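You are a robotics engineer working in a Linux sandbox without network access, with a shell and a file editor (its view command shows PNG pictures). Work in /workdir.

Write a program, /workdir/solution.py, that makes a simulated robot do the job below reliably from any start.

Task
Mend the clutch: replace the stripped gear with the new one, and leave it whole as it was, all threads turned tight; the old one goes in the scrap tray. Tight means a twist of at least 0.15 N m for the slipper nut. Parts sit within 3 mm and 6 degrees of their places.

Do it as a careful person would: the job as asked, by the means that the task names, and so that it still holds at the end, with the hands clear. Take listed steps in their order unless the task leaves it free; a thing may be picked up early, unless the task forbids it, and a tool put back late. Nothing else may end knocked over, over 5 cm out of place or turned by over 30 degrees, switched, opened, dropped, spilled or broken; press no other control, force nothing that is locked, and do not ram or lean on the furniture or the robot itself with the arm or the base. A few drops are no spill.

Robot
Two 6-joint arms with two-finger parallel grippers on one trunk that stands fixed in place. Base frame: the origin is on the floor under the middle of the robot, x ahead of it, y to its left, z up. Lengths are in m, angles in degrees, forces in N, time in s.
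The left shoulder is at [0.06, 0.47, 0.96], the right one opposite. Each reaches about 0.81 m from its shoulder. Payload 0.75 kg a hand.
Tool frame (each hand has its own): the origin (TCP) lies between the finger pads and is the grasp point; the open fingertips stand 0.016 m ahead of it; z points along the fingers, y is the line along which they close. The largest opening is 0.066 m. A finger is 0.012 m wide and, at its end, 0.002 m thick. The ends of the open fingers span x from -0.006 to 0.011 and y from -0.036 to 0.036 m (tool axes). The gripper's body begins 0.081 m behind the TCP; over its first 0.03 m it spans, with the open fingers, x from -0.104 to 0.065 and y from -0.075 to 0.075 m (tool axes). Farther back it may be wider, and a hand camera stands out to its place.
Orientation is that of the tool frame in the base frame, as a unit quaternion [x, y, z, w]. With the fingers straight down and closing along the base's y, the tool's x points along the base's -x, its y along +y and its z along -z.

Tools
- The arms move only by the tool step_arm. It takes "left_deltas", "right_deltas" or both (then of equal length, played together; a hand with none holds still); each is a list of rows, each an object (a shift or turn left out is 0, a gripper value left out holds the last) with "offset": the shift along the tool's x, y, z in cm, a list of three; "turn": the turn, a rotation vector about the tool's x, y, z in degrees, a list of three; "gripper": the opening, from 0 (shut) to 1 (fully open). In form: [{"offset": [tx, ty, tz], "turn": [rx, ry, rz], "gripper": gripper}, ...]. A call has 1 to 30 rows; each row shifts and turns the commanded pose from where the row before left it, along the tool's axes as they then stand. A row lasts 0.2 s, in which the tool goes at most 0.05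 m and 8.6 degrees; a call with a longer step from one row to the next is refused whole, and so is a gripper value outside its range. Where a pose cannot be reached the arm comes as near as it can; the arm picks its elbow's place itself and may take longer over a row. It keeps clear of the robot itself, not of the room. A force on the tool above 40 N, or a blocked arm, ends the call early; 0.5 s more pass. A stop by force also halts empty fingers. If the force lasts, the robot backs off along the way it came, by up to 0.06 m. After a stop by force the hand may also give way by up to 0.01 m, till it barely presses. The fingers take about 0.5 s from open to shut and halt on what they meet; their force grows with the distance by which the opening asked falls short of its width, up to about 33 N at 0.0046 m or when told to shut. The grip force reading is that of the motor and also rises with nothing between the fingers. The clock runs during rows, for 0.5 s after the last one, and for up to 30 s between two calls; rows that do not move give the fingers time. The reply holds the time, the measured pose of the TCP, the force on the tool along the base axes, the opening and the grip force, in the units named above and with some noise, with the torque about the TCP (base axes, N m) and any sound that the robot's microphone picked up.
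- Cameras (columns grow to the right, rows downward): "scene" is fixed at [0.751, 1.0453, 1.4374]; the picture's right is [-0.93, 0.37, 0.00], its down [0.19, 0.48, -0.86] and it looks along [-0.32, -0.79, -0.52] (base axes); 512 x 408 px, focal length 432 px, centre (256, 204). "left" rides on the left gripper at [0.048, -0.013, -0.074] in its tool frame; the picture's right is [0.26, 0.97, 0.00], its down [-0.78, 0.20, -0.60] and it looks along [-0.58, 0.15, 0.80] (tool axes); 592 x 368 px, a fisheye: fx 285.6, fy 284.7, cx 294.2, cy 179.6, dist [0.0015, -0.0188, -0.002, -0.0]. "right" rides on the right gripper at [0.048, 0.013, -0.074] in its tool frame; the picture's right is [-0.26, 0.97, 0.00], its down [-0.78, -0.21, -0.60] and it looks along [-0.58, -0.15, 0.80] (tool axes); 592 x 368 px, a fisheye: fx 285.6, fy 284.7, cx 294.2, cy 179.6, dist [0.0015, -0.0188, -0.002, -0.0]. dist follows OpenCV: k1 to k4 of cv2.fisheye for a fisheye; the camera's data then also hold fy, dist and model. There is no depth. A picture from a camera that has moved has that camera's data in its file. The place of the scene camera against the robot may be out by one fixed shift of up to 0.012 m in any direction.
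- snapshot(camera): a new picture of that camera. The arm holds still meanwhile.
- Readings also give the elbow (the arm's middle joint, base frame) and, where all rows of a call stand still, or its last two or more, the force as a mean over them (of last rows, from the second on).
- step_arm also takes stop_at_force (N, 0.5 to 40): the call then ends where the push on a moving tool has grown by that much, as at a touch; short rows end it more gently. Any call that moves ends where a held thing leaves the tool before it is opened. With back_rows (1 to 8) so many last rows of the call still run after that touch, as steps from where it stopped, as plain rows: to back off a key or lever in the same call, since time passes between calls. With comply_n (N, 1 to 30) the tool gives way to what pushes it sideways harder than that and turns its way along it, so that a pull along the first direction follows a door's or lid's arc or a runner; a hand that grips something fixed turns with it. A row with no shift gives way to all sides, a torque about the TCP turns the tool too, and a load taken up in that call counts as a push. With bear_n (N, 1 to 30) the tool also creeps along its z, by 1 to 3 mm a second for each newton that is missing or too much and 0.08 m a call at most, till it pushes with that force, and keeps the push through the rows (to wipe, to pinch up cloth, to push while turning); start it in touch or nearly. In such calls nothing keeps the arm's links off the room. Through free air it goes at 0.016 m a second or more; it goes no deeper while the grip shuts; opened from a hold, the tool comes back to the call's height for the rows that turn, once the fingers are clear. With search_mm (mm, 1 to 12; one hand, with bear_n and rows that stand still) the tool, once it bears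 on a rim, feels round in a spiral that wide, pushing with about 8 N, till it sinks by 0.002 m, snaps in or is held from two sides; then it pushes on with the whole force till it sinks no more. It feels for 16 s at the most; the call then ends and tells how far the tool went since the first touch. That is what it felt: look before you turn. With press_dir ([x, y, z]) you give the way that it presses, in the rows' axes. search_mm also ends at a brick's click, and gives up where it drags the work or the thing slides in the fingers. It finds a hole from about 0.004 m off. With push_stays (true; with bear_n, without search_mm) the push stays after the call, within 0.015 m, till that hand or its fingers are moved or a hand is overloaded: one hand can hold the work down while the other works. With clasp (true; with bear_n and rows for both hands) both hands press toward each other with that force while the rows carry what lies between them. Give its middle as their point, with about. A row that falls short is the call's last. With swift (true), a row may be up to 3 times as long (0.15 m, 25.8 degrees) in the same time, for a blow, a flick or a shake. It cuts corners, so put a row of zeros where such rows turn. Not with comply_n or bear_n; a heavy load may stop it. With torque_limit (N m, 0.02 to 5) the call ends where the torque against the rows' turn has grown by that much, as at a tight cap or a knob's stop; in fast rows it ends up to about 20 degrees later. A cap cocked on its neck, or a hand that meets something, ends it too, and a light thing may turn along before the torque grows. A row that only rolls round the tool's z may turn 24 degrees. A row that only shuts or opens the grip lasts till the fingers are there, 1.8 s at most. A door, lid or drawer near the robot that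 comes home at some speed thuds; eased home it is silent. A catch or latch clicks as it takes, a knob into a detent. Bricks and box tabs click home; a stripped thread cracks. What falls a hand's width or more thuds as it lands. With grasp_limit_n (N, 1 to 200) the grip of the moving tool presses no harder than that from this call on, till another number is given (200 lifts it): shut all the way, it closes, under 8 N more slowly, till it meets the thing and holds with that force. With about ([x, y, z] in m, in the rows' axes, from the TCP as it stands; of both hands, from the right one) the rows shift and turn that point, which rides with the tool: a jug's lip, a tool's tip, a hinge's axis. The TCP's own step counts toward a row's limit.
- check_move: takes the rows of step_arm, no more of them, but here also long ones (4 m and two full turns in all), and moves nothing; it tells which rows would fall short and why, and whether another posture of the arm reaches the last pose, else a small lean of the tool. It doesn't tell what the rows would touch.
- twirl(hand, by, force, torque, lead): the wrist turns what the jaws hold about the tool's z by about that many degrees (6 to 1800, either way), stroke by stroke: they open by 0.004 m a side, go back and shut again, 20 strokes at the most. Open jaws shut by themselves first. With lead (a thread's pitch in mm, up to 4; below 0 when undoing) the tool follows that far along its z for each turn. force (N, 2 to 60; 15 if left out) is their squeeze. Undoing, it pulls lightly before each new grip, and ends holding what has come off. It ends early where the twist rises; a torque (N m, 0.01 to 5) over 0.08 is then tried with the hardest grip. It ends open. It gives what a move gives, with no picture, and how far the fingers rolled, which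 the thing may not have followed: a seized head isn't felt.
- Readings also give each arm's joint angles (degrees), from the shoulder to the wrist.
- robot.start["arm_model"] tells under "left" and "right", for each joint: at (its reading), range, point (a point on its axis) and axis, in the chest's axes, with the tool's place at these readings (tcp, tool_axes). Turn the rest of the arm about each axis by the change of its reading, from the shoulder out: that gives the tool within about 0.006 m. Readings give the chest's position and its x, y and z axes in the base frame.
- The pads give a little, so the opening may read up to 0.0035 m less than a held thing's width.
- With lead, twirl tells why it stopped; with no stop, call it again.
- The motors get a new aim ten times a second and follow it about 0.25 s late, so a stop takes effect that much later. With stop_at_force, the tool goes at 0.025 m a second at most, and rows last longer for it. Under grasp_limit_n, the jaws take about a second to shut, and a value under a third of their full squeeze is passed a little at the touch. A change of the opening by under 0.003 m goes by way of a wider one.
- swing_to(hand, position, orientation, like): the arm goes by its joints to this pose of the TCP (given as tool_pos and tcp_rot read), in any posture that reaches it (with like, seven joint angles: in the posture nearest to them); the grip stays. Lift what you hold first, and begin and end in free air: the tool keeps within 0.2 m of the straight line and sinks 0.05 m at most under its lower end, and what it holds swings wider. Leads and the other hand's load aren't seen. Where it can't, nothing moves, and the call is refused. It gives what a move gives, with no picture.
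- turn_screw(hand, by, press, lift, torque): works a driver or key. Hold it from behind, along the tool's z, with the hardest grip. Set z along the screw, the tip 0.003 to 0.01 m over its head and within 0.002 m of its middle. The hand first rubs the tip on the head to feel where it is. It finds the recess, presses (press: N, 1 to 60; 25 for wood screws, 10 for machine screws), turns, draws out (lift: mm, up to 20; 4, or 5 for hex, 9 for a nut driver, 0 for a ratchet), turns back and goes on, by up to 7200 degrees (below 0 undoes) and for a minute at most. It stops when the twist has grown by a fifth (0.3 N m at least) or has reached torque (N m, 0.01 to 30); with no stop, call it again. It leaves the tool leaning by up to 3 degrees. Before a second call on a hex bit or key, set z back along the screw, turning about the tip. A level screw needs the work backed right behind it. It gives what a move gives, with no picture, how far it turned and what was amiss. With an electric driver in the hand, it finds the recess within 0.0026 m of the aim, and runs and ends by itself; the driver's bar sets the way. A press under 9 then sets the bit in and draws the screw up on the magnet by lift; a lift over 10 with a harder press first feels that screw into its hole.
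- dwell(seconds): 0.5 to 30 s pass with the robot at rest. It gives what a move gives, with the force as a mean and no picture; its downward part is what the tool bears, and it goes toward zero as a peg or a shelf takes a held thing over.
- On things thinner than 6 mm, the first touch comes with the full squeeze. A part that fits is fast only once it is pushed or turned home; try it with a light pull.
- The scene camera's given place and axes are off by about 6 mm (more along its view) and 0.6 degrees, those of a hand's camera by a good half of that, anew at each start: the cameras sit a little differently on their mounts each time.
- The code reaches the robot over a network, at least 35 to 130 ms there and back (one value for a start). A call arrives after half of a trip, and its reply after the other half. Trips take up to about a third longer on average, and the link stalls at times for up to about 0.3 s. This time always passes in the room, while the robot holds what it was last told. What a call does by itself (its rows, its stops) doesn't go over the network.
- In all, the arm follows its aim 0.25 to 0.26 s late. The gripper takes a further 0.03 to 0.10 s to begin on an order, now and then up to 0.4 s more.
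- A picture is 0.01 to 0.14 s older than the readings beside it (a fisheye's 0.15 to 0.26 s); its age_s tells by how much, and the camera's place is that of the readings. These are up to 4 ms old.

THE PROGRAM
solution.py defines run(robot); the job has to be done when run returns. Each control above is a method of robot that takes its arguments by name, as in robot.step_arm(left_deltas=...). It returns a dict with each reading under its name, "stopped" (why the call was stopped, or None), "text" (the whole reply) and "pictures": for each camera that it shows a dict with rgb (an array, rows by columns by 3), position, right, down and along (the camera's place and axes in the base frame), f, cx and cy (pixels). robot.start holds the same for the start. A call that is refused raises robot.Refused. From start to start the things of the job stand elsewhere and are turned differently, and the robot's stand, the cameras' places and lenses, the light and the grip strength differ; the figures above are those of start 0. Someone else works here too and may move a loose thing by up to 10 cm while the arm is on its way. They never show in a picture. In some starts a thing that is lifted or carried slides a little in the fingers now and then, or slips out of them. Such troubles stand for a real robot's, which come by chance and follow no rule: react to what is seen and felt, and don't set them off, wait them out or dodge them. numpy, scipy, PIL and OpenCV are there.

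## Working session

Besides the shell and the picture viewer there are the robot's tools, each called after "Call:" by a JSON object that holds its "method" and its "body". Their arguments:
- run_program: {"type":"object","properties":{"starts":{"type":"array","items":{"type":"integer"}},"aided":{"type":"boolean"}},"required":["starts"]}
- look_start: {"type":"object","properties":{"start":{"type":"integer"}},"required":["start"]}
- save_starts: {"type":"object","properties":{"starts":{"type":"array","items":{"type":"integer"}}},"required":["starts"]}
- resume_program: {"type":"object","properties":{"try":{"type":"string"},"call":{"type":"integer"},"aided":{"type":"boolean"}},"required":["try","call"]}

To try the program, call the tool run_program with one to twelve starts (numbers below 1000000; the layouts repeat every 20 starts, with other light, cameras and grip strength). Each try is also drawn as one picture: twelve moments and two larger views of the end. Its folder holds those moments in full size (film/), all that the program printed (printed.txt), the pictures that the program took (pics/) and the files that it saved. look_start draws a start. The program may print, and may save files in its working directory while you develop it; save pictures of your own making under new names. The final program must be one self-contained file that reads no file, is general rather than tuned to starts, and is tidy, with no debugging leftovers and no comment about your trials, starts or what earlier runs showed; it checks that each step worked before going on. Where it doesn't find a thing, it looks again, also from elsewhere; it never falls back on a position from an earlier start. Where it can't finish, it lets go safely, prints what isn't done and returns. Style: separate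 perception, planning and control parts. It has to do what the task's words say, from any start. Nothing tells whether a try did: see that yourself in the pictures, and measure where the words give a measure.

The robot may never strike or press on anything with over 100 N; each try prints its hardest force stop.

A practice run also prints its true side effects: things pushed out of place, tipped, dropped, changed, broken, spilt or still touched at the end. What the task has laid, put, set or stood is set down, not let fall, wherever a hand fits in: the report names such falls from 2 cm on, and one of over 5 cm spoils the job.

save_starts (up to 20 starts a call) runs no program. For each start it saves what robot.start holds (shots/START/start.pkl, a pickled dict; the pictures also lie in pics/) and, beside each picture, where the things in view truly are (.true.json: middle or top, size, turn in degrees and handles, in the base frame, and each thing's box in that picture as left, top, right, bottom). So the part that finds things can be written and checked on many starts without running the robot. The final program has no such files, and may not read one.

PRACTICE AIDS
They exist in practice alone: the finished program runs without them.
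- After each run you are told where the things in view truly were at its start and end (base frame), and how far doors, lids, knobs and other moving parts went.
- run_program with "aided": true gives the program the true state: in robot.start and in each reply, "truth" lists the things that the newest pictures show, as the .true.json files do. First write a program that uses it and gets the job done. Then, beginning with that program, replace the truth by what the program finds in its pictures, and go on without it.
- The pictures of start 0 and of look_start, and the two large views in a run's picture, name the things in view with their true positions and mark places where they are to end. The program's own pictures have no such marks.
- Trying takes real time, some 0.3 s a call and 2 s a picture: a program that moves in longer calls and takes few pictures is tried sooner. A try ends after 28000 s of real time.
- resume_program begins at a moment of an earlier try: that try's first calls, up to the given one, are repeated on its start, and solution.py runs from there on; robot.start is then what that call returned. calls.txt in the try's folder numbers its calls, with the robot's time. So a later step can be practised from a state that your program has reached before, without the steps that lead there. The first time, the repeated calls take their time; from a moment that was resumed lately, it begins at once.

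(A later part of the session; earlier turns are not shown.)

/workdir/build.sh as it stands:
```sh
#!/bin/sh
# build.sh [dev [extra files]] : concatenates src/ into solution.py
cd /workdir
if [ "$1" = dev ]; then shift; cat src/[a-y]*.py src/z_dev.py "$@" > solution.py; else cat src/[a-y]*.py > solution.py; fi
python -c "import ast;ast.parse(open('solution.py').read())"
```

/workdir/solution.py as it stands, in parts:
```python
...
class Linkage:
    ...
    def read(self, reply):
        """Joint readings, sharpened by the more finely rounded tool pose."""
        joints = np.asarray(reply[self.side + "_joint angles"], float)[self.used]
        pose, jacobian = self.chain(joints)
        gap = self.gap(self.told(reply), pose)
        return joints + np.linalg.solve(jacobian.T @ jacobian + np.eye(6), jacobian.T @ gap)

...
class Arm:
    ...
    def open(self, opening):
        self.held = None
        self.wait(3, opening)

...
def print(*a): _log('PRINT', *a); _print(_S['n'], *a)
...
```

View /tmp/m.png

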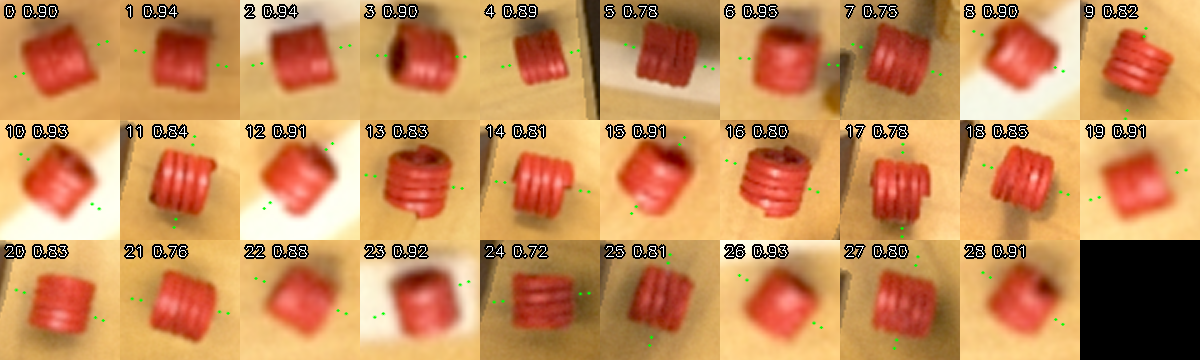

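View /workdir/runs/040_start303/film.png

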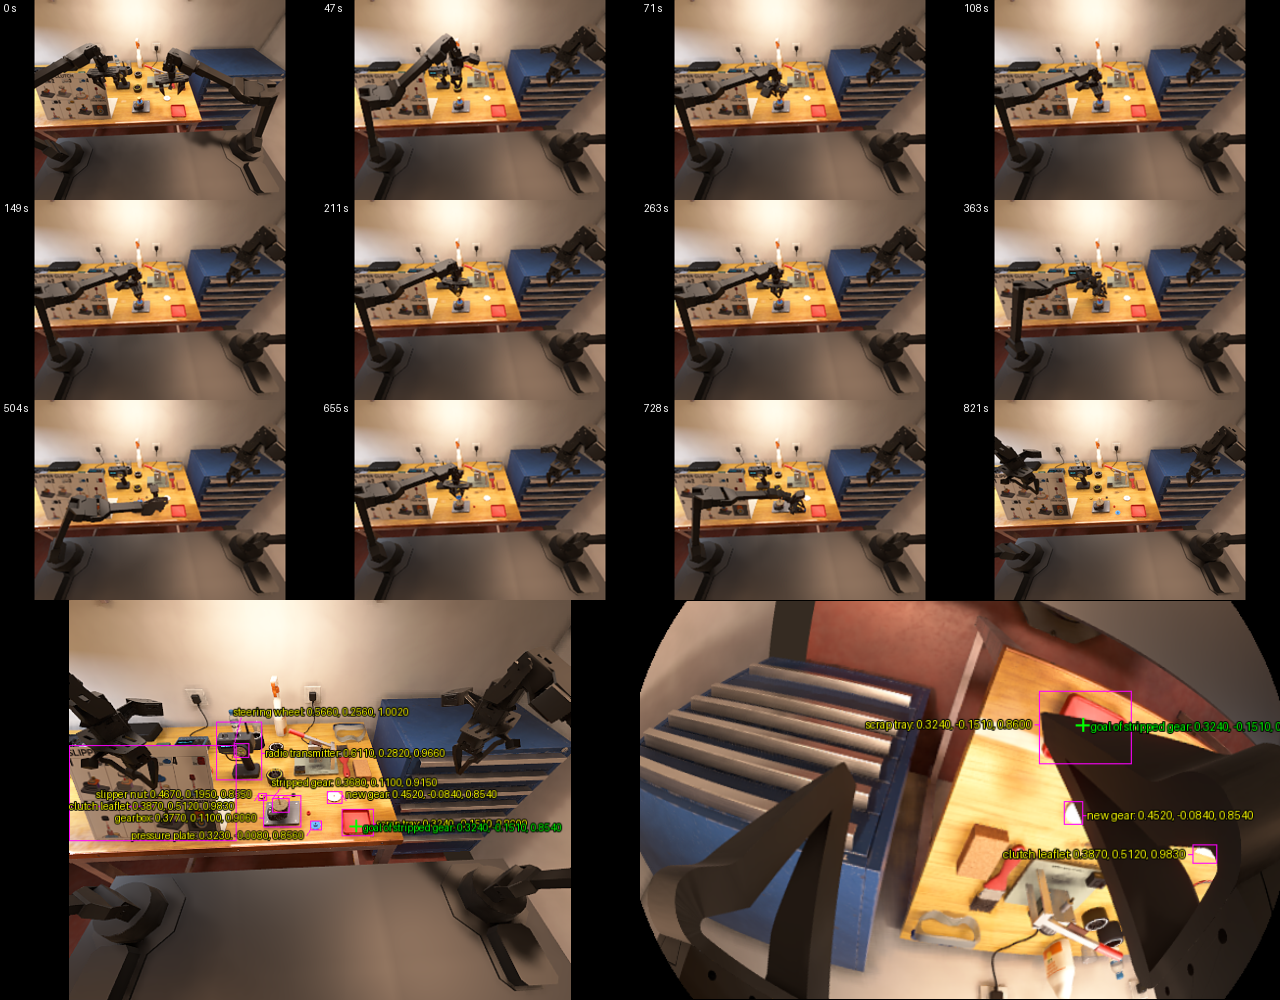

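```bash
cd /workdir && ./build.sh && awk 'length>120' solution.py | head; wc -l solution.py; python - <<'E'
import ast,re
src=open('solution.py').read(); t=ast.parse(src)
names=set()
for n in ast.walk(t):
    if isinstance(n,(ast.FunctionDef,ast.ClassDef)): names.add(n.name)
    if isinstance(n,(ast.Import,ast.ImportFrom)):
        for a in n.names: names.add((a.asname or a.name).split('.')[0])
for n in t.body:
    if isinstance(n,ast.Assign):
        for x in ast.walk(n.targets[0]):
            if isinstance(x,ast.Name): names.add(x.id)
print([n for n in names if len(re.findall(r'\b'+n+r'\b',src))<2])
# unused locals/args
for f in ast.walk(t):
    if isinstance(f,ast.FunctionDef):
        st={x.id for x in ast.walk(f) if isinstance(x,ast.Name) and isinstance(x.ctx,ast.Store)}|{a.arg for a in f.args.args}
        ld={x.id for x in ast.walk(f) if isinstance(x,ast.Name) and isinstance(x.ctx,ast.Load)}
        u=st-ld-{'_','self'}
        if u: print(f.name,u)
import builtins
g=set(dir(builtins))|names
for f in t.body:
    st={x.id for x in ast.walk(f) if isinstance(x,ast.Name) and isinstance(x.ctx,ast.Store)}|{a.arg for a in ast.walk(f) if isinstance(a,ast.arg)}|{h.name for h in ast.walk(f) if isinstance(h,ast.ExceptHandler)}
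    ld={x.id for x in ast.walk(f) if isinstance(x,ast.Name) and isinstance(x.ctx,ast.Load)}
    if ld-st-g: print('undefined',ld-st-g)
E
grep -n -E "open\(|truth|_S\b|pickle" solution.py | grep -v "arm.open\|self.open\|def open"; rm -rf /tmp/src_v9; cp -r src /tmp/src_v9; cp solution.py /tmp/solution_v9.py
```

```text
1783 solution.py
[]
```

```bash
cd /workdir && cat src/c_perception.py
```

```text
# ======================================================================
# Perception
# ======================================================================

Marks = namedtuple("Marks", "points pixels normals noise")
Marks.__doc__ = "Model points, each seen on a line through a pixel, with that line's normal."
Fit = namedtuple("Fit", "view pose doubt support")
Fit.__doc__ = "A pose fitted in a view, its covariance and the share of marks that bear it out."

SURE, CERTAIN = 0.68, 0.88      # support from which a fit is believed, and from which it is beyond doubt
CLOSE_UP = 180.0                # camera distance under which a part is hard to mistake
UNCALIBRATED_SPREAD = (30, 30, 25, 5, 5, 15)
STANDING_SPREAD = (10, 10, 0.7, 0.1, 0.1, 10)
TRACKING_SPREAD = (1, 1, 0.5, 0.1, 0.1, 2)
LYING_SPREAD = (5, 5, 0.1, 0.1, 0.1, 0.1)


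def joined(groups):
    return Marks(*(np.concatenate(column) for column in zip(*groups)))


def best_of(fits):
    return max(fits, key=lambda fit: fit.support)


def ramp(values, low, high):
    return np.clip((values - low) / (high - low), 0, 1)


class View:
    """A picture of a hand camera, with the arm's posture when it was taken."""

    def __init__(self, picture, linkage, joints, opening):
        self.raw = np.asarray(picture["rgb"], np.float32)
        self.focal = np.array([picture["f"], picture["fy"]])
        self.centre = np.array([picture["cx"], picture["cy"]])
        self.lens = np.append(np.asarray(picture["dist"], float)[::-1], 1.0)
        self.linkage, self.joints, self.opening = linkage, joints, opening
        self.held = None    # the fit of the part in the fingers
        self.develop()

    def develop(self):
        """Work out the colours, and where the camera stood, by the arm's present calibration."""
        self.rgb = np.minimum(self.raw * np.float32(self.linkage.gains), 255)
        self.grey = self.rgb.mean(axis=2)
        self.hsv = cv2.split(cv2.cvtColor(cv2.blur(self.rgb, (3, 3)), cv2.COLOR_RGB2HSV))
        self.colours = {}
        self.slopes = np.gradient(16 * np.sqrt(cv2.GaussianBlur(self.rgb, (0, 0), 0.7) + 8), axis=(1, 0))
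        self.tool = self.linkage.tool(self.joints)
        self.eye = self.tool @ self.linkage.mount
        self.open = np.zeros(self.grey.shape, np.float32)
        cv2.circle(self.open, np.int32(self.centre), int(self.focal[0]), 1.0, -1)
        self.open = cv2.erode(self.open, np.ones((5, 5)), borderValue=0)
        for side in (-1, 1):
            self.hide(carry(self.tool, self.finger(np.vstack([FINGER_OUTLINE, FINGER_ROOT]), side)))

    def hide(self, corners):
        """Leave out what lies behind a convex body."""
        chords = line(corners[:, None], corners[None], 6).reshape(-1, 3)
        hull = cv2.convexHull(np.int32(np.round(self.project(chords))))
        cv2.fillConvexPoly(self.open, hull, 0.0)
        cv2.polylines(self.open, [hull], True, 0.0, 4)

    def finger(self, points, side):
        return (points + (0, self.opening / 2, 0)) * (1, side, 1)

    def project(self, points):
        rays = (np.asarray(points, float) - self.eye[:3, 3]) @ self.eye[:3, :3]
        across = np.maximum(length(rays[..., :2]), 1e-9)
        angle = np.minimum(np.arctan2(across, rays[..., 2]), 1.5)
        scale = angle * np.polyval(self.lens, angle ** 2) / across
        return rays[..., :2] * scale[..., None] * self.focal + self.centre

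    @staticmethod
    def pick(image, pixels, method=cv2.INTER_LINEAR):
        """Values of an image at any array of pixels."""
        flat = np.float32(pixels).reshape(-1, 2)
        rows = np.resize(flat, (len(flat) // 512 + 1, 512, 2))
        values = cv2.remap(image, rows, None, method).reshape(-1, *image.shape[2:])
        return values[:len(flat)].reshape(pixels.shape[:-1] + image.shape[2:])

    def at(self, image, points):
        return self.pick(image, self.project(points))

    def sees(self, points, pose=np.eye(4), discs=()):
        """Which points of a frame are in the picture, behind no finger and none of its level discs."""
        seen = self.at(self.open, carry(pose, points)) > 0.5
        sight = carry(inverse(pose), self.eye[:3, 3]) - points
        climb = np.where(sight[..., 2] == 0, 1e-9, sight[..., 2])
        for x, y, z, radius in discs:
            share = (z - points[..., 2]) / climb
            crossing = points[..., :2] + sight[..., :2] * share[..., None]
            seen &= (share < 0.002) | (length(crossing - (x, y)) > radius)
        return seen

    def is_close_to(self, point):
        return length(self.eye[:3, 3] - point) < CLOSE_UP

    def likeness(self, colour):
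        """How well each pixel matches a named colour, from 0 to 1."""
        if colour in self.colours:
            return self.colours[colour]
        hue, tint, light = self.hsv
        glare = ramp(self.rgb[..., 1], 160, 250)
        lighting = np.maximum(cv2.blur(self.grey, (81, 81)) / 140, 1)

        def near(middle, width):
            return ramp(np.abs(wrapped(hue - middle)), width + 6, width)

        def wood_tint():
            return np.clip(np.percentile(tint, 85), 0.7, 0.8)

        rules = {
            "wood": lambda: near(45, 15) * ramp(tint + 0.3 * glare, 0.47, 0.57) * ramp(light, 70, 100),
            "grey": lambda: ramp((1 - tint) / (1 - wood_tint()), 1.9, 2.3),
            "orange": lambda: near(22, 8) * ramp(tint, 0.3, 0.45) * ramp(light, 90, 130),
            "red": lambda: near(0, 12) * ramp(tint, 0.35, 0.5) * ramp(light, 30, 50),
            "blue": lambda: near(212, 25) * ramp(tint, 0.15, 0.3),
            "white": lambda: ramp(tint, 0.42, 0.32) * ramp(light, 100, 140),
            "black": lambda: ramp(light / lighting * (0.6 + tint), 125, 90),
            "tan": lambda: near(34, 14) * ramp(tint, 0.66, 0.56) * ramp(tint, 0.12, 0.22) * ramp(light, 55, 80),
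            "brass": lambda: np.maximum(near(45, 21) * ramp(tint, 0.15, 0.3) * ramp(light, 50, 80),
                                        ramp(self.rgb[..., :2].min(axis=2), 190, 210)),
        }
        self.colours[colour] = np.float32(rules[colour]())
        return self.colours[colour]


def part_discs(part, pose, margin=0.0):
    """The end faces of a part's cylinders as (x, y, z, radius)."""
    return [(*carry(pose, (0, 0, z)), radius + margin) for radius, *ends in part.discs for z in ends]


def seek_edges(view, image, pose, points, tangents, reach, least, noise):
    """Find, across each model edge, where the image falls most steeply going outward.

    Tangents run anticlockwise as the camera sees them.  In a colour image any change counts.
    """
    pixels = view.project(carry(pose, points))
    along = unit(view.project(carry(pose, points + 0.1 * unit(tangents))) - pixels)
    normals = along[:, ::-1] * (-1, 1)
    steps = np.arange(-reach - 1, reach + 1.1, 0.5)
    probes = pixels[:, None] + normals[:, None] * steps[:, None]
    profile = sum(view.pick(image, probes + aside * along[:, None], cv2.INTER_CUBIC)
                  for aside in (-1, 0, 1)) / 3
    fall = profile[:, :-2] - profile[:, 2:]
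    fall = length(fall) if fall.ndim == 3 else fall
    rows, best = np.arange(len(points)), 1 + fall[:, 1:-1].argmax(axis=1)
    before, peak, after = (fall[rows, best + k] for k in (-1, 0, 1))
    found = (peak > least) & (peak >= np.maximum(before, after))
    offset = steps[best + 1] + 0.25 * (after - before) / np.maximum(2 * peak - before - after, 1e-6)
    pixels = pixels + normals * offset[:, None]
    return Marks(points[found], pixels[found], normals[found], np.full(found.sum(), noise))


def seek_screws(view, pose, screws, reach):
    """Find the dark sockets of bright screw heads, within `reach` mm of where they belong."""
    groups = [Marks(np.zeros((0, 3)), np.zeros((0, 2)), np.zeros((0, 2)), np.zeros(0))]
    for screw in screws:
        spots = screw + grid(reach, 0.125)
        socket = view.pick(view.grey, view.project(carry(pose, spots)), cv2.INTER_CUBIC)
        head = view.at(view.grey, carry(pose, spots[:, :, None] + circle(1.9, count=12)))
        score = cv2.GaussianBlur(np.sort(head)[..., :8].mean(axis=2) - socket, (0, 0), 2.5)
        best = np.unravel_index(score.argmax(), score.shape)
        if score[best] > 3 and 0 < min(best) and max(best) < len(score) - 1:
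            pixel = view.project(carry(pose, spots[best]))
            noise = 0.2 + 2.0 / score[best]
            groups.append(Marks(np.array([screw] * 2), np.array([pixel] * 2), np.eye(2), np.full(2, noise)))
    return joined(groups)


def misses(view, pose, marks):
    return np.sum((view.project(carry(pose, marks.points)) - marks.pixels) * marks.normals, axis=1)


def fit_pose(view, marks, pose, expected, spread):
    """Robustly fit a pose to marks; `spread` tells how far it may lie from the expected one."""
    pull = np.diag(1.0 / np.asarray(spread, float))
    for leniency in (8, 4, 2, 2, 2):
        miss = misses(view, pose, marks)
        slopes = np.stack([misses(view, pose @ twist(0.01 * axis), marks) - miss for axis in np.eye(6)], 1)
        weights = 1 / np.hypot(marks.noise, miss / leniency)
        system = np.vstack([100 * slopes * weights[:, None], pull])
        errors = np.concatenate([miss * weights, pull @ untwist(inverse(expected) @ pose)])
        pose = pose @ twist(np.linalg.lstsq(system, -errors, rcond=None)[0])
    return pose, np.linalg.inv(system.T @ system)


def hits(view, pose, marks):
    return np.sum(np.abs(misses(view, pose, marks)) < 1.0)


def polygon_edges(corners, count, closed=True):
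    """Points and tangents along the sides of a polygon, short of its corners."""
    sides = list(zip(corners, np.roll(corners, -1, axis=0)))[:None if closed else -1]
    points = np.vstack([line(first, last, count + 2)[1:-1] for first, last in sides])
    return points, np.repeat([last - first for first, last in sides], count, axis=0)


def peaks(score, count, apart):
    """Indices of the highest maxima of a map that lie `apart` cells from each other."""
    score = np.array(score, np.float32)
    for _ in range(count):
        row, column = np.unravel_index(score.argmax(), score.shape)
        yield row, column
        cv2.circle(score, (int(column), int(row)), int(apart), -1e9, -1)


def fit_fingers(view):
    """Fit the tool frame, shifted to the camera's place, to the outline of the two dark fingers."""
    outlines = [polygon_edges(view.finger(FINGER_OUTLINE, side)[::side], 12, closed=False) for side in (-1, 1)]
    points, tangents = (np.vstack(column) for column in zip(*outlines))
    long, camera = length(tangents) > 5, view.linkage.given_mount[:3, 3]
    points, tangents = points[long] - camera, tangents[long]
    expected, fits = view.tool @ shift(*camera), []
    for shade in (60, 95, 135):
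        pose, dark = expected, ramp(view.grey, shade + 20, shade - 20)
        for image, reach, least in ((dark, 24, 0.2), (dark, 12, 0.2), (dark, 5, 0.2), (-view.grey, 2.5, 15)):
            marks = seek_edges(view, image, pose, points, tangents, reach, least, 0.5)
            pose, doubt = fit_pose(view, marks, pose, expected, (8, 8, 8, 1, 1, 1))
        fits.append(Fit(view, pose, doubt, hits(view, pose, marks) / len(points)))
    return best_of(fits)


def fit_gearbox(view, expected, spread, stack, hiding=(), reaches=(6, 3), screws_needed=2):
    """Refine the gearbox's pose from its base outline, its screws and the parts on its shaft."""
    pose = expected
    points, tangents = polygon_edges(BASE_CORNERS, 20)
    paleness = view.rgb[..., 2] / (view.rgb[..., 0] + 20)
    discs = [*GEARBOX_DISCS, *hiding]
    for part in stack:
        discs += part_discs(part, shift(z=part.seat), 1.0)
    for reach in (*reaches, None):
        seen = view.sees(points, pose, discs)
        if reach:
            groups = [seek_edges(view, paleness, pose, points[seen], tangents[seen], reach, 0.04, 1.0)]
        else:
            groups = [seek_edges(view, view.rgb, pose, points[seen], tangents[seen], 1.5, 8, 0.7),
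                      seek_screws(view, pose, SCREWS[view.sees(SCREWS, pose, discs)], 2.0)]
        if PLATE in stack:
            rim = circle(PLATE.radius, PLATE.seat + PLATE.discs[0][2])
            rim = rim[view.sees(rim, pose, discs)]
            blue = view.rgb[..., 2] - view.rgb[..., 0]
            groups.append(seek_edges(view, blue, pose, rim, np.cross((0, 0, 1), rim), reach or 2, 10, 1.5))
        if NUT in stack and not reach:
            bore = circle(NUT.bore, SHAFT_TOP, 12)
            bore = bore[view.sees(bore, pose)]
            groups.append(seek_edges(view, -view.grey, pose, bore, np.cross((0, 0, 1), bore), 2.5, 8, 0.5))
        pose, doubt = fit_pose(view, joined(groups), pose, expected, spread)
    screws = hits(view, pose, groups[1]) / 2
    support = hits(view, pose, groups[0]) / max(seen.sum(), 20 - 3 * screws_needed)
    return Fit(view, pose, doubt, support * (screws >= screws_needed))


def find_rectangles(view, colour, half, height, step):
    """The best places for a coloured rectangle on the wood, each with a score of at most 1."""
    spots = grid(440, step, height) + (*view.eye[:2, 3], 0)
    seen = np.float32(view.sees(spots) & (length(spots[..., :2] - view.eye[:2, 3]) < 440))
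    within = (view.at(view.likeness(colour), spots) - 0.5) * seen
    around = (view.at(view.likeness("wood"), spots) * seen - 2 * within - 0.5 * seen) / 3
    yaws, scores = np.arange(0, 180, 6), []
    for yaw in yaws:
        outside = (np.abs(carry(turn(z=-yaw), grid(100, step))[..., :2]) - half).max(axis=2)
        inner, outer = np.float32(np.abs(outside + 8) < 8), np.float32(np.abs(outside - 8) < 8)
        scores.append(cv2.filter2D(within, -1, inner / inner.sum()) + cv2.filter2D(around, -1, outer / outer.sum()))
    best, turned = np.max(scores, axis=0), yaws[np.argmax(scores, axis=0)]
    return [(shift(*spots[cell]) @ turn(z=turned[cell]), best[cell]) for cell in peaks(best, 5, 70 / step)]


def find_tray(view):
    """Pose of the red scrap tray, if the picture shows enough of its outline."""
    pose = guess = levelled(find_rectangles(view, "red", TRAY_HALF, TRAY_RIM / 2, 4.0)[0][0])
    rim, tangents = polygon_edges(TRAY_CORNERS, 12)
    redness = ramp(view.rgb[..., 1] / (view.rgb[..., 0] + 10), 0.8, 0.4)
    for image, reach, least in ((view.likeness("red"), 14, 0.15), (view.likeness("red"), 6, 0.15), (redness, 3, 0.08)):
        facing = np.cross(tangents, carry(inverse(pose), view.eye[:3, 3]) - rim)[:, 2:] < 0
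        points = np.where(facing, rim * (0.95, 0.95, 0), rim)
        seen = view.sees(points, pose)
        marks = seek_edges(view, image, pose, points[seen], tangents[seen], reach, least, 1.0)
        pose, doubt = fit_pose(view, marks, pose, guess, (15, 15, 0.1, 0.1, 0.1, 10))
    support = np.sum(np.abs(misses(view, pose, marks)) < 2.0) / max(seen.sum(), 18)
    return pose if support > SURE and np.trace(doubt[:2, :2]) < 1 else None


def find_gearbox(view, stack, spread, like=None):
    """Search a picture for the gearbox by its outline and colours, near the pose `like`; a pose or None."""
    middle, half = BASE_CORNERS.mean(axis=0), np.ptp(BASE_CORNERS, axis=0)[:2] / 2
    border = polygon_edges(BASE_CORNERS, 10)[0]
    tests = [("grey", 0.88 * border + 0.12 * middle, 0.0), ("wood", 1.4 * border - 0.4 * middle, 0.0),
             ("black", HOUSING, 0.1), ("orange", MOTOR_PLATE, 0.4)]
    tests += [(part.colour, circle(0.8 * part.radius, part.seat + part.discs[0][2]), 0.0)
              for part in (NEW_GEAR, PLATE) if part in stack]
    best, best_score = None, 0.48 if like is None else 0.3
    for rectangle, _ in find_rectangles(view, "grey", half, middle[2], 4.0):
        for yaw in range(0, 360, 90):
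            guess = rectangle @ turn(z=yaw) @ shift(*-middle)
            if like is not None and (np.abs(untwist(inverse(like) @ guess)) > [130] * 3 + [45] * 3).any():
                continue
            fit = fit_gearbox(view, guess, spread, stack, reaches=(12, 6, 3), screws_needed=0)
            shares = [least + (1 - least) * view.at(view.likeness(colour), carry(fit.pose, points)).mean()
                      for colour, points, least in tests]
            score = fit.support * np.prod(shares) ** (1 / len(shares))
            if fit.support > 0.65 and tilt(fit.pose) < 10 and score > best_score:
                best, best_score = fit.pose, score
    return best


def part_outline(view, part, pose):
    """Points and tangents of the edges that a part shows to the camera: its rims, and its bore."""
    eye = carry(inverse(pose), view.eye[:3, 3])
    aside = unit(np.cross((0, 0, 1), eye))
    points, tangents = [], []
    for radius, bottom, top in part.discs:
        for z, in_sight in ((bottom, eye[2] < bottom), (top, eye[2] > top)):
            rim = circle(radius, z, 20 + 2 * int(radius))
            rim = rim[in_sight | (rim[:, :2] @ eye[:2] > radius ** 2)]
            points.append(rim)
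            tangents.append(np.cross((0, 0, 1), rim))
        for side in (-radius * aside, radius * aside):
            points.append(line(side + (0, 0, bottom), side + (0, 0, top), 2 + (top - bottom) // 2)[1:-1])
            tangents.append(np.tile((0, 0, 1), (len(points[-1]), 1)))
    bore = circle(part.bore, part.height if eye[2] > part.height / 2 else 0, 20)
    edges = [(np.vstack(points), np.vstack(tangents)), (bore, np.cross((0, 0, 1), bore))]
    discs = part_discs(part, np.eye(4), -0.3)
    return [(points[seen], tangents[seen]) for points, tangents in edges
            for seen in [view.sees(points, pose, discs)]]


def part_surface(view, part, pose):
    """Points on those faces of a part that look toward the camera."""
    eye = carry(inverse(pose), view.eye[:3, 3])
    edge_on = abs(unit(eye)[2]) < 0.4
    points = []
    for radius, bottom, top in part.discs:
        wall = np.vstack([circle(radius - 1, z) for z in np.linspace(bottom, top, 5 if edge_on else 3)[1:-1]])
        points.append(wall[wall[:, :2] @ eye[:2] > 0.5 * radius * length(eye[:2])])
        points += [circle(part.bore + share * (radius - part.bore), top if eye[2] > top else bottom, 12)
                   for share in (0.4, 0.7) if not edge_on]
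    points = np.vstack(points)
    return points[view.sees(points, pose)]


def part_evidence(view, part, pose, moves):
    """Colour, rim and bore evidence, each from 0 to 1, for a part shifted by each of the moves."""
    surface = carry(pose, part_surface(view, part, pose))
    scores = [view.at(view.likeness(part.colour), surface + moves[:, None]).sum(axis=1) / max(len(surface), 15)]
    for (points, tangents), usual in zip(part_outline(view, part, pose), (25, 15)):
        along = unit(view.project(carry(pose, points + 0.1 * unit(tangents))) - view.project(carry(pose, points)))
        pixels = view.project(carry(pose, points) + moves[:, None])
        du, dv = (view.pick(slope, pixels) for slope in view.slopes)
        across = length(dv * along[:, :1] - du * along[:, 1:])
        scores.append((across ** 2 / (across ** 2 + 6.0 ** 2)).sum(axis=1) / max(len(points), usual))
    return np.stack(scores, axis=1)


def fit_part(view, part, expected, spread, slack):
    """Fit a part that lies within `slack` mm, as the camera sees it, of where it is expected."""
    moves = grid(slack, 0.5).reshape(-1, 3)
    pose = shift(*moves[part_evidence(view, part, expected, moves).sum(axis=1).argmax()]) @ expected
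    scale = view.focal[0] / length(view.eye[:3, 3] - pose[:3, 3])
    for _ in range(3):
        rims, bore = part_outline(view, part, pose)
        rough = part.teeth * scale
        marks = joined([seek_edges(view, view.rgb, pose, *rims, 2 + round(rough), 5, 0.8 + rough),
                        seek_edges(view, view.rgb, pose, *bore, 2, 5, 0.6)])
        pose, doubt = fit_pose(view, marks, pose, expected, spread)
    evidence = part_evidence(view, part, pose, np.zeros((1, 3)))[0]
    return Fit(view, pose, doubt, np.prod(evidence) ** (1 / 3))


def clutter(view, part):
    """What must not lie all round a part: anything dark, or more of its colour where that is not the bench's."""
    colours = ["black"] + [part.colour] * (part.colour in ("red", "blue"))
    return np.max([view.likeness(colour) for colour in colours], axis=0)


def stands_alone(view, part, pose):
    """The share of the ground round a part that is free of clutter."""
    middle = carry(pose, (0, 0, part.height / 2))
    ring = np.vstack([circle(part.radius + gap, -part.height / 2) + middle for gap in (5, 9)])
    ring = ring[view.sees(ring, discs=part_discs(part, pose, 3.0))]
    return np.sum(1 - view.at(clutter(view, part), ring)) / max(len(ring), 28 if part.radius < 15 else 14)


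def part_candidates(view, part, around, radius, height, hiding):
    """Places within a radius where the picture has, at a height, a patch of the part's size and colour."""
    step = 1.5
    spots = grid(radius + 40, step, height) + (*around, 0)
    seen = np.float32(view.sees(spots, discs=hiding))
    distance = length(grid(part.radius + 12, step))

    def mean_within(values, inner, outer):
        ring = np.float32((distance >= inner) & (distance <= outer))
        return cv2.filter2D(values, -1, ring / ring.sum())

    score = mean_within(view.at(view.likeness(part.colour), spots) * seen, part.bore, part.radius)
    if part.colour in ("brass", "tan"):
        grey = view.at(view.grey, spots)
        face, hole = mean_within(grey, part.bore + 1, 8), mean_within(grey, 0, part.bore - 1)
        score *= (face - hole) / (face + 20)
    crowding = mean_within(view.at(clutter(view, part), spots) * seen, part.radius + 6, part.radius + 12)
    score *= ramp(crowding, 0.5, 0)
    score *= (mean_within(seen, 0, part.radius + 3) > 0.75) * (length(spots[..., :2] - around) < radius)
    return [spots[cell][:2] for cell in peaks(score, 3, (part.radius + 10) / step) if score[cell] > 0.06]


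def coil_ripple(view, pose):
    """How plainly coils show along the axis of the spring, supposing that it has this pose."""
    rim, axis = circle(SPRING.radius, count=48), line((0, 0, 1), (0, 0, SPRING.height - 1), 25)
    facing = rim[unit(rim[:, :2]) @ unit(carry(inverse(pose), view.eye[:3, 3])[:2]) > 0.8]
    red, window = view.at(view.rgb, carry(pose, facing + axis[:, None]))[..., 0], np.hanning(len(axis))
    wave = window * np.exp(2j * np.pi * axis[:, 2] / COIL_PITCH)
    return np.abs(wave @ (red - window @ red / window.sum())).mean()


def fit_toppled(view, part, spot, tips):
    """Fit a part that lies near a spot, tilted by one of the given angles."""
    moves, best = grid(8, 1.0).reshape(-1, 3), Fit(view, None, None, -1.0)
    for tip in tips:
        for yaw in range(0, 360, 12):
            pose = part.pose(shift(*spot) @ turn(z=yaw) @ turn(y=tip))
            weights = np.array([1, 2, abs(unit(view.eye[:3, 3] - spot) @ pose[:3, 2])])
            support = np.prod(part_evidence(view, part, pose, moves) ** (weights / weights.sum()), axis=1)
            if support.max() > best.support:
                best = Fit(view, shift(*moves[support.argmax()]) @ pose, None, support.max())
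    if part == SPRING and view.is_close_to(spot):    # its outline is a square, which fits crosswise too
        middle = shift(*part.stance(best.pose)[:3, 3])
        crosswise = middle @ turn(z=90) @ inverse(middle) @ best.pose
        return best._replace(pose=max(best.pose, crosswise, key=partial(coil_ripple, view)))
    return best


def fit_upturned(view, part, around, radius, floor, hiding):
    """Believable fits of a part that lies upside down within a radius of a point, showing its lining."""
    lined = replace(part, colour=part.lining)
    fits = [fit_part(view, lined, part.pose(shift(*spot, floor(spot)) @ turn(y=180)), LYING_SPREAD, 3 + floor(spot))
            for spot in part_candidates(view, lined, around, radius, part.height, hiding)]
    return [fit for fit in fits if fit.support > 0.78]


def find_part(view, part, around, radius, floor, hiding, fallen):
    """Fits, the likeliest first, of a part within a radius of a point; `floor` gives the height there."""
    fits = fit_upturned(view, part, around, radius, floor, hiding) if fallen and part.lining else []
    for spot in part_candidates(view, part, around, radius, 0.75 * part.discs[0][2], hiding):
        spot = np.append(spot, floor(spot))
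        fit = fit_part(view, part, shift(*spot), LYING_SPREAD, 5 + spot[2] / 2)
        if fallen and fit.support < CERTAIN:
            shows_bore = part_evidence(view, part, fit.pose, np.zeros((1, 3)))[0, 2] > 0.95
            toppled = fit_toppled(view, part, spot, [tip for tip in part.topples if tip != 90 or not shows_bore])
            fit = toppled if toppled.support > fit.support + 0.05 else fit
        plain = fit.support >= CERTAIN or view.is_close_to(spot)
        if fit.support > SURE and stands_alone(view, part, fit.pose) > (0.5 if plain else 0.75):
            fits.append(fit)
    return sorted(fits, key=lambda fit: -fit.support)


def fit_on_shaft(view, part, seat):
    """Fit a part that rests on its seat on the shaft; the nut may stand anywhere on its thread."""
    play = 0.1 + (part.bore - SHAFT_RADIUS) / 2
    rises, between = ((0, 3, 6), 1.5) if part == NUT else ((0,), 0.2)
    return best_of(fit_part(view, part, shift(*seat) @ shift(z=rise), (play, play, between, 0.5, 0.5, 0.1), 1)
                   for rise in rises)


def fit_held(view, part, in_hand):
    """Fit the part in the fingers, which was taken at a pose in the tool frame."""
    return fit_part(view, part, view.tool @ in_hand, (2, 0.3, 0.3, 0.5, 1.0, 0.1), 3)


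def colour_gains(gearbox_fits):
    """The gains that take a camera's colour cast off the gearbox's grey base."""
    points = 0.88 * polygon_edges(BASE_CORNERS, 10)[0] + 0.12 * BASE_CORNERS.mean(axis=0)
    colours = np.vstack([fit.view.at(fit.view.raw, carry(fit.pose, points))
                         [fit.view.sees(points, fit.pose, GEARBOX_DISCS)] for fit in gearbox_fits]) + 1
    gains = BASE_COLOUR * np.median(colours[:, :1] / colours, axis=0)
    return gains / gains.min()


def calibrate(linkage, gearbox_fits, finger_fits):
    """Find the joint offsets and the camera mount with which all views of an arm agree.

    Also returns the gearbox's pose and, for each view of it, how far it disagrees.
    """
    floor = np.diag([0.1, 0.1, 0.1, 0.05, 0.05, 0.05]) ** 2

    def condensed(fit):
        return inverse(fit.pose) @ fit.view.eye, np.linalg.cholesky(np.linalg.inv(fit.doubt + floor)).T

    boxes = [(fit.view.joints, *condensed(fit)) for fit in gearbox_fits]
    fingers = [condensed(fit) for fit in finger_fits]
    guess, given = gearbox_fits[0].pose, linkage.given_mount
    level = levelled(guess)
    spread = np.array([1, 1, 1, 4, 4, 4] + [4, 4, 4, 0.7, 0.7, 0.7] + [50, 50, 50, 0.7, 0.7, 20])

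    def errors(values):
        mount, box = given @ twist(values[6:12]), level @ twist(values[12:])
        rows = [weight @ untwist(seen @ inverse(linkage.base @ linkage.chain(joints + values[:6])[0] @ mount) @ box)
                for joints, seen, weight in boxes]
        rows += [weight @ untwist(seen @ inverse(mount) @ shift(*given[:3, 3])) / np.sqrt(len(fingers))
                 for seen, weight in fingers]
        return np.concatenate(rows + [values / spread])

    result = least_squares(errors, np.zeros(18), method="lm")
    result = least_squares(errors, result.x, loss="soft_l1", f_scale=2.0, max_nfev=10)
    disagreement = length(result.fun[:6 * len(boxes)].reshape(-1, 6))
    return result.x[:6], given @ twist(result.x[6:12]), level @ twist(result.x[12:]), disagreement
```

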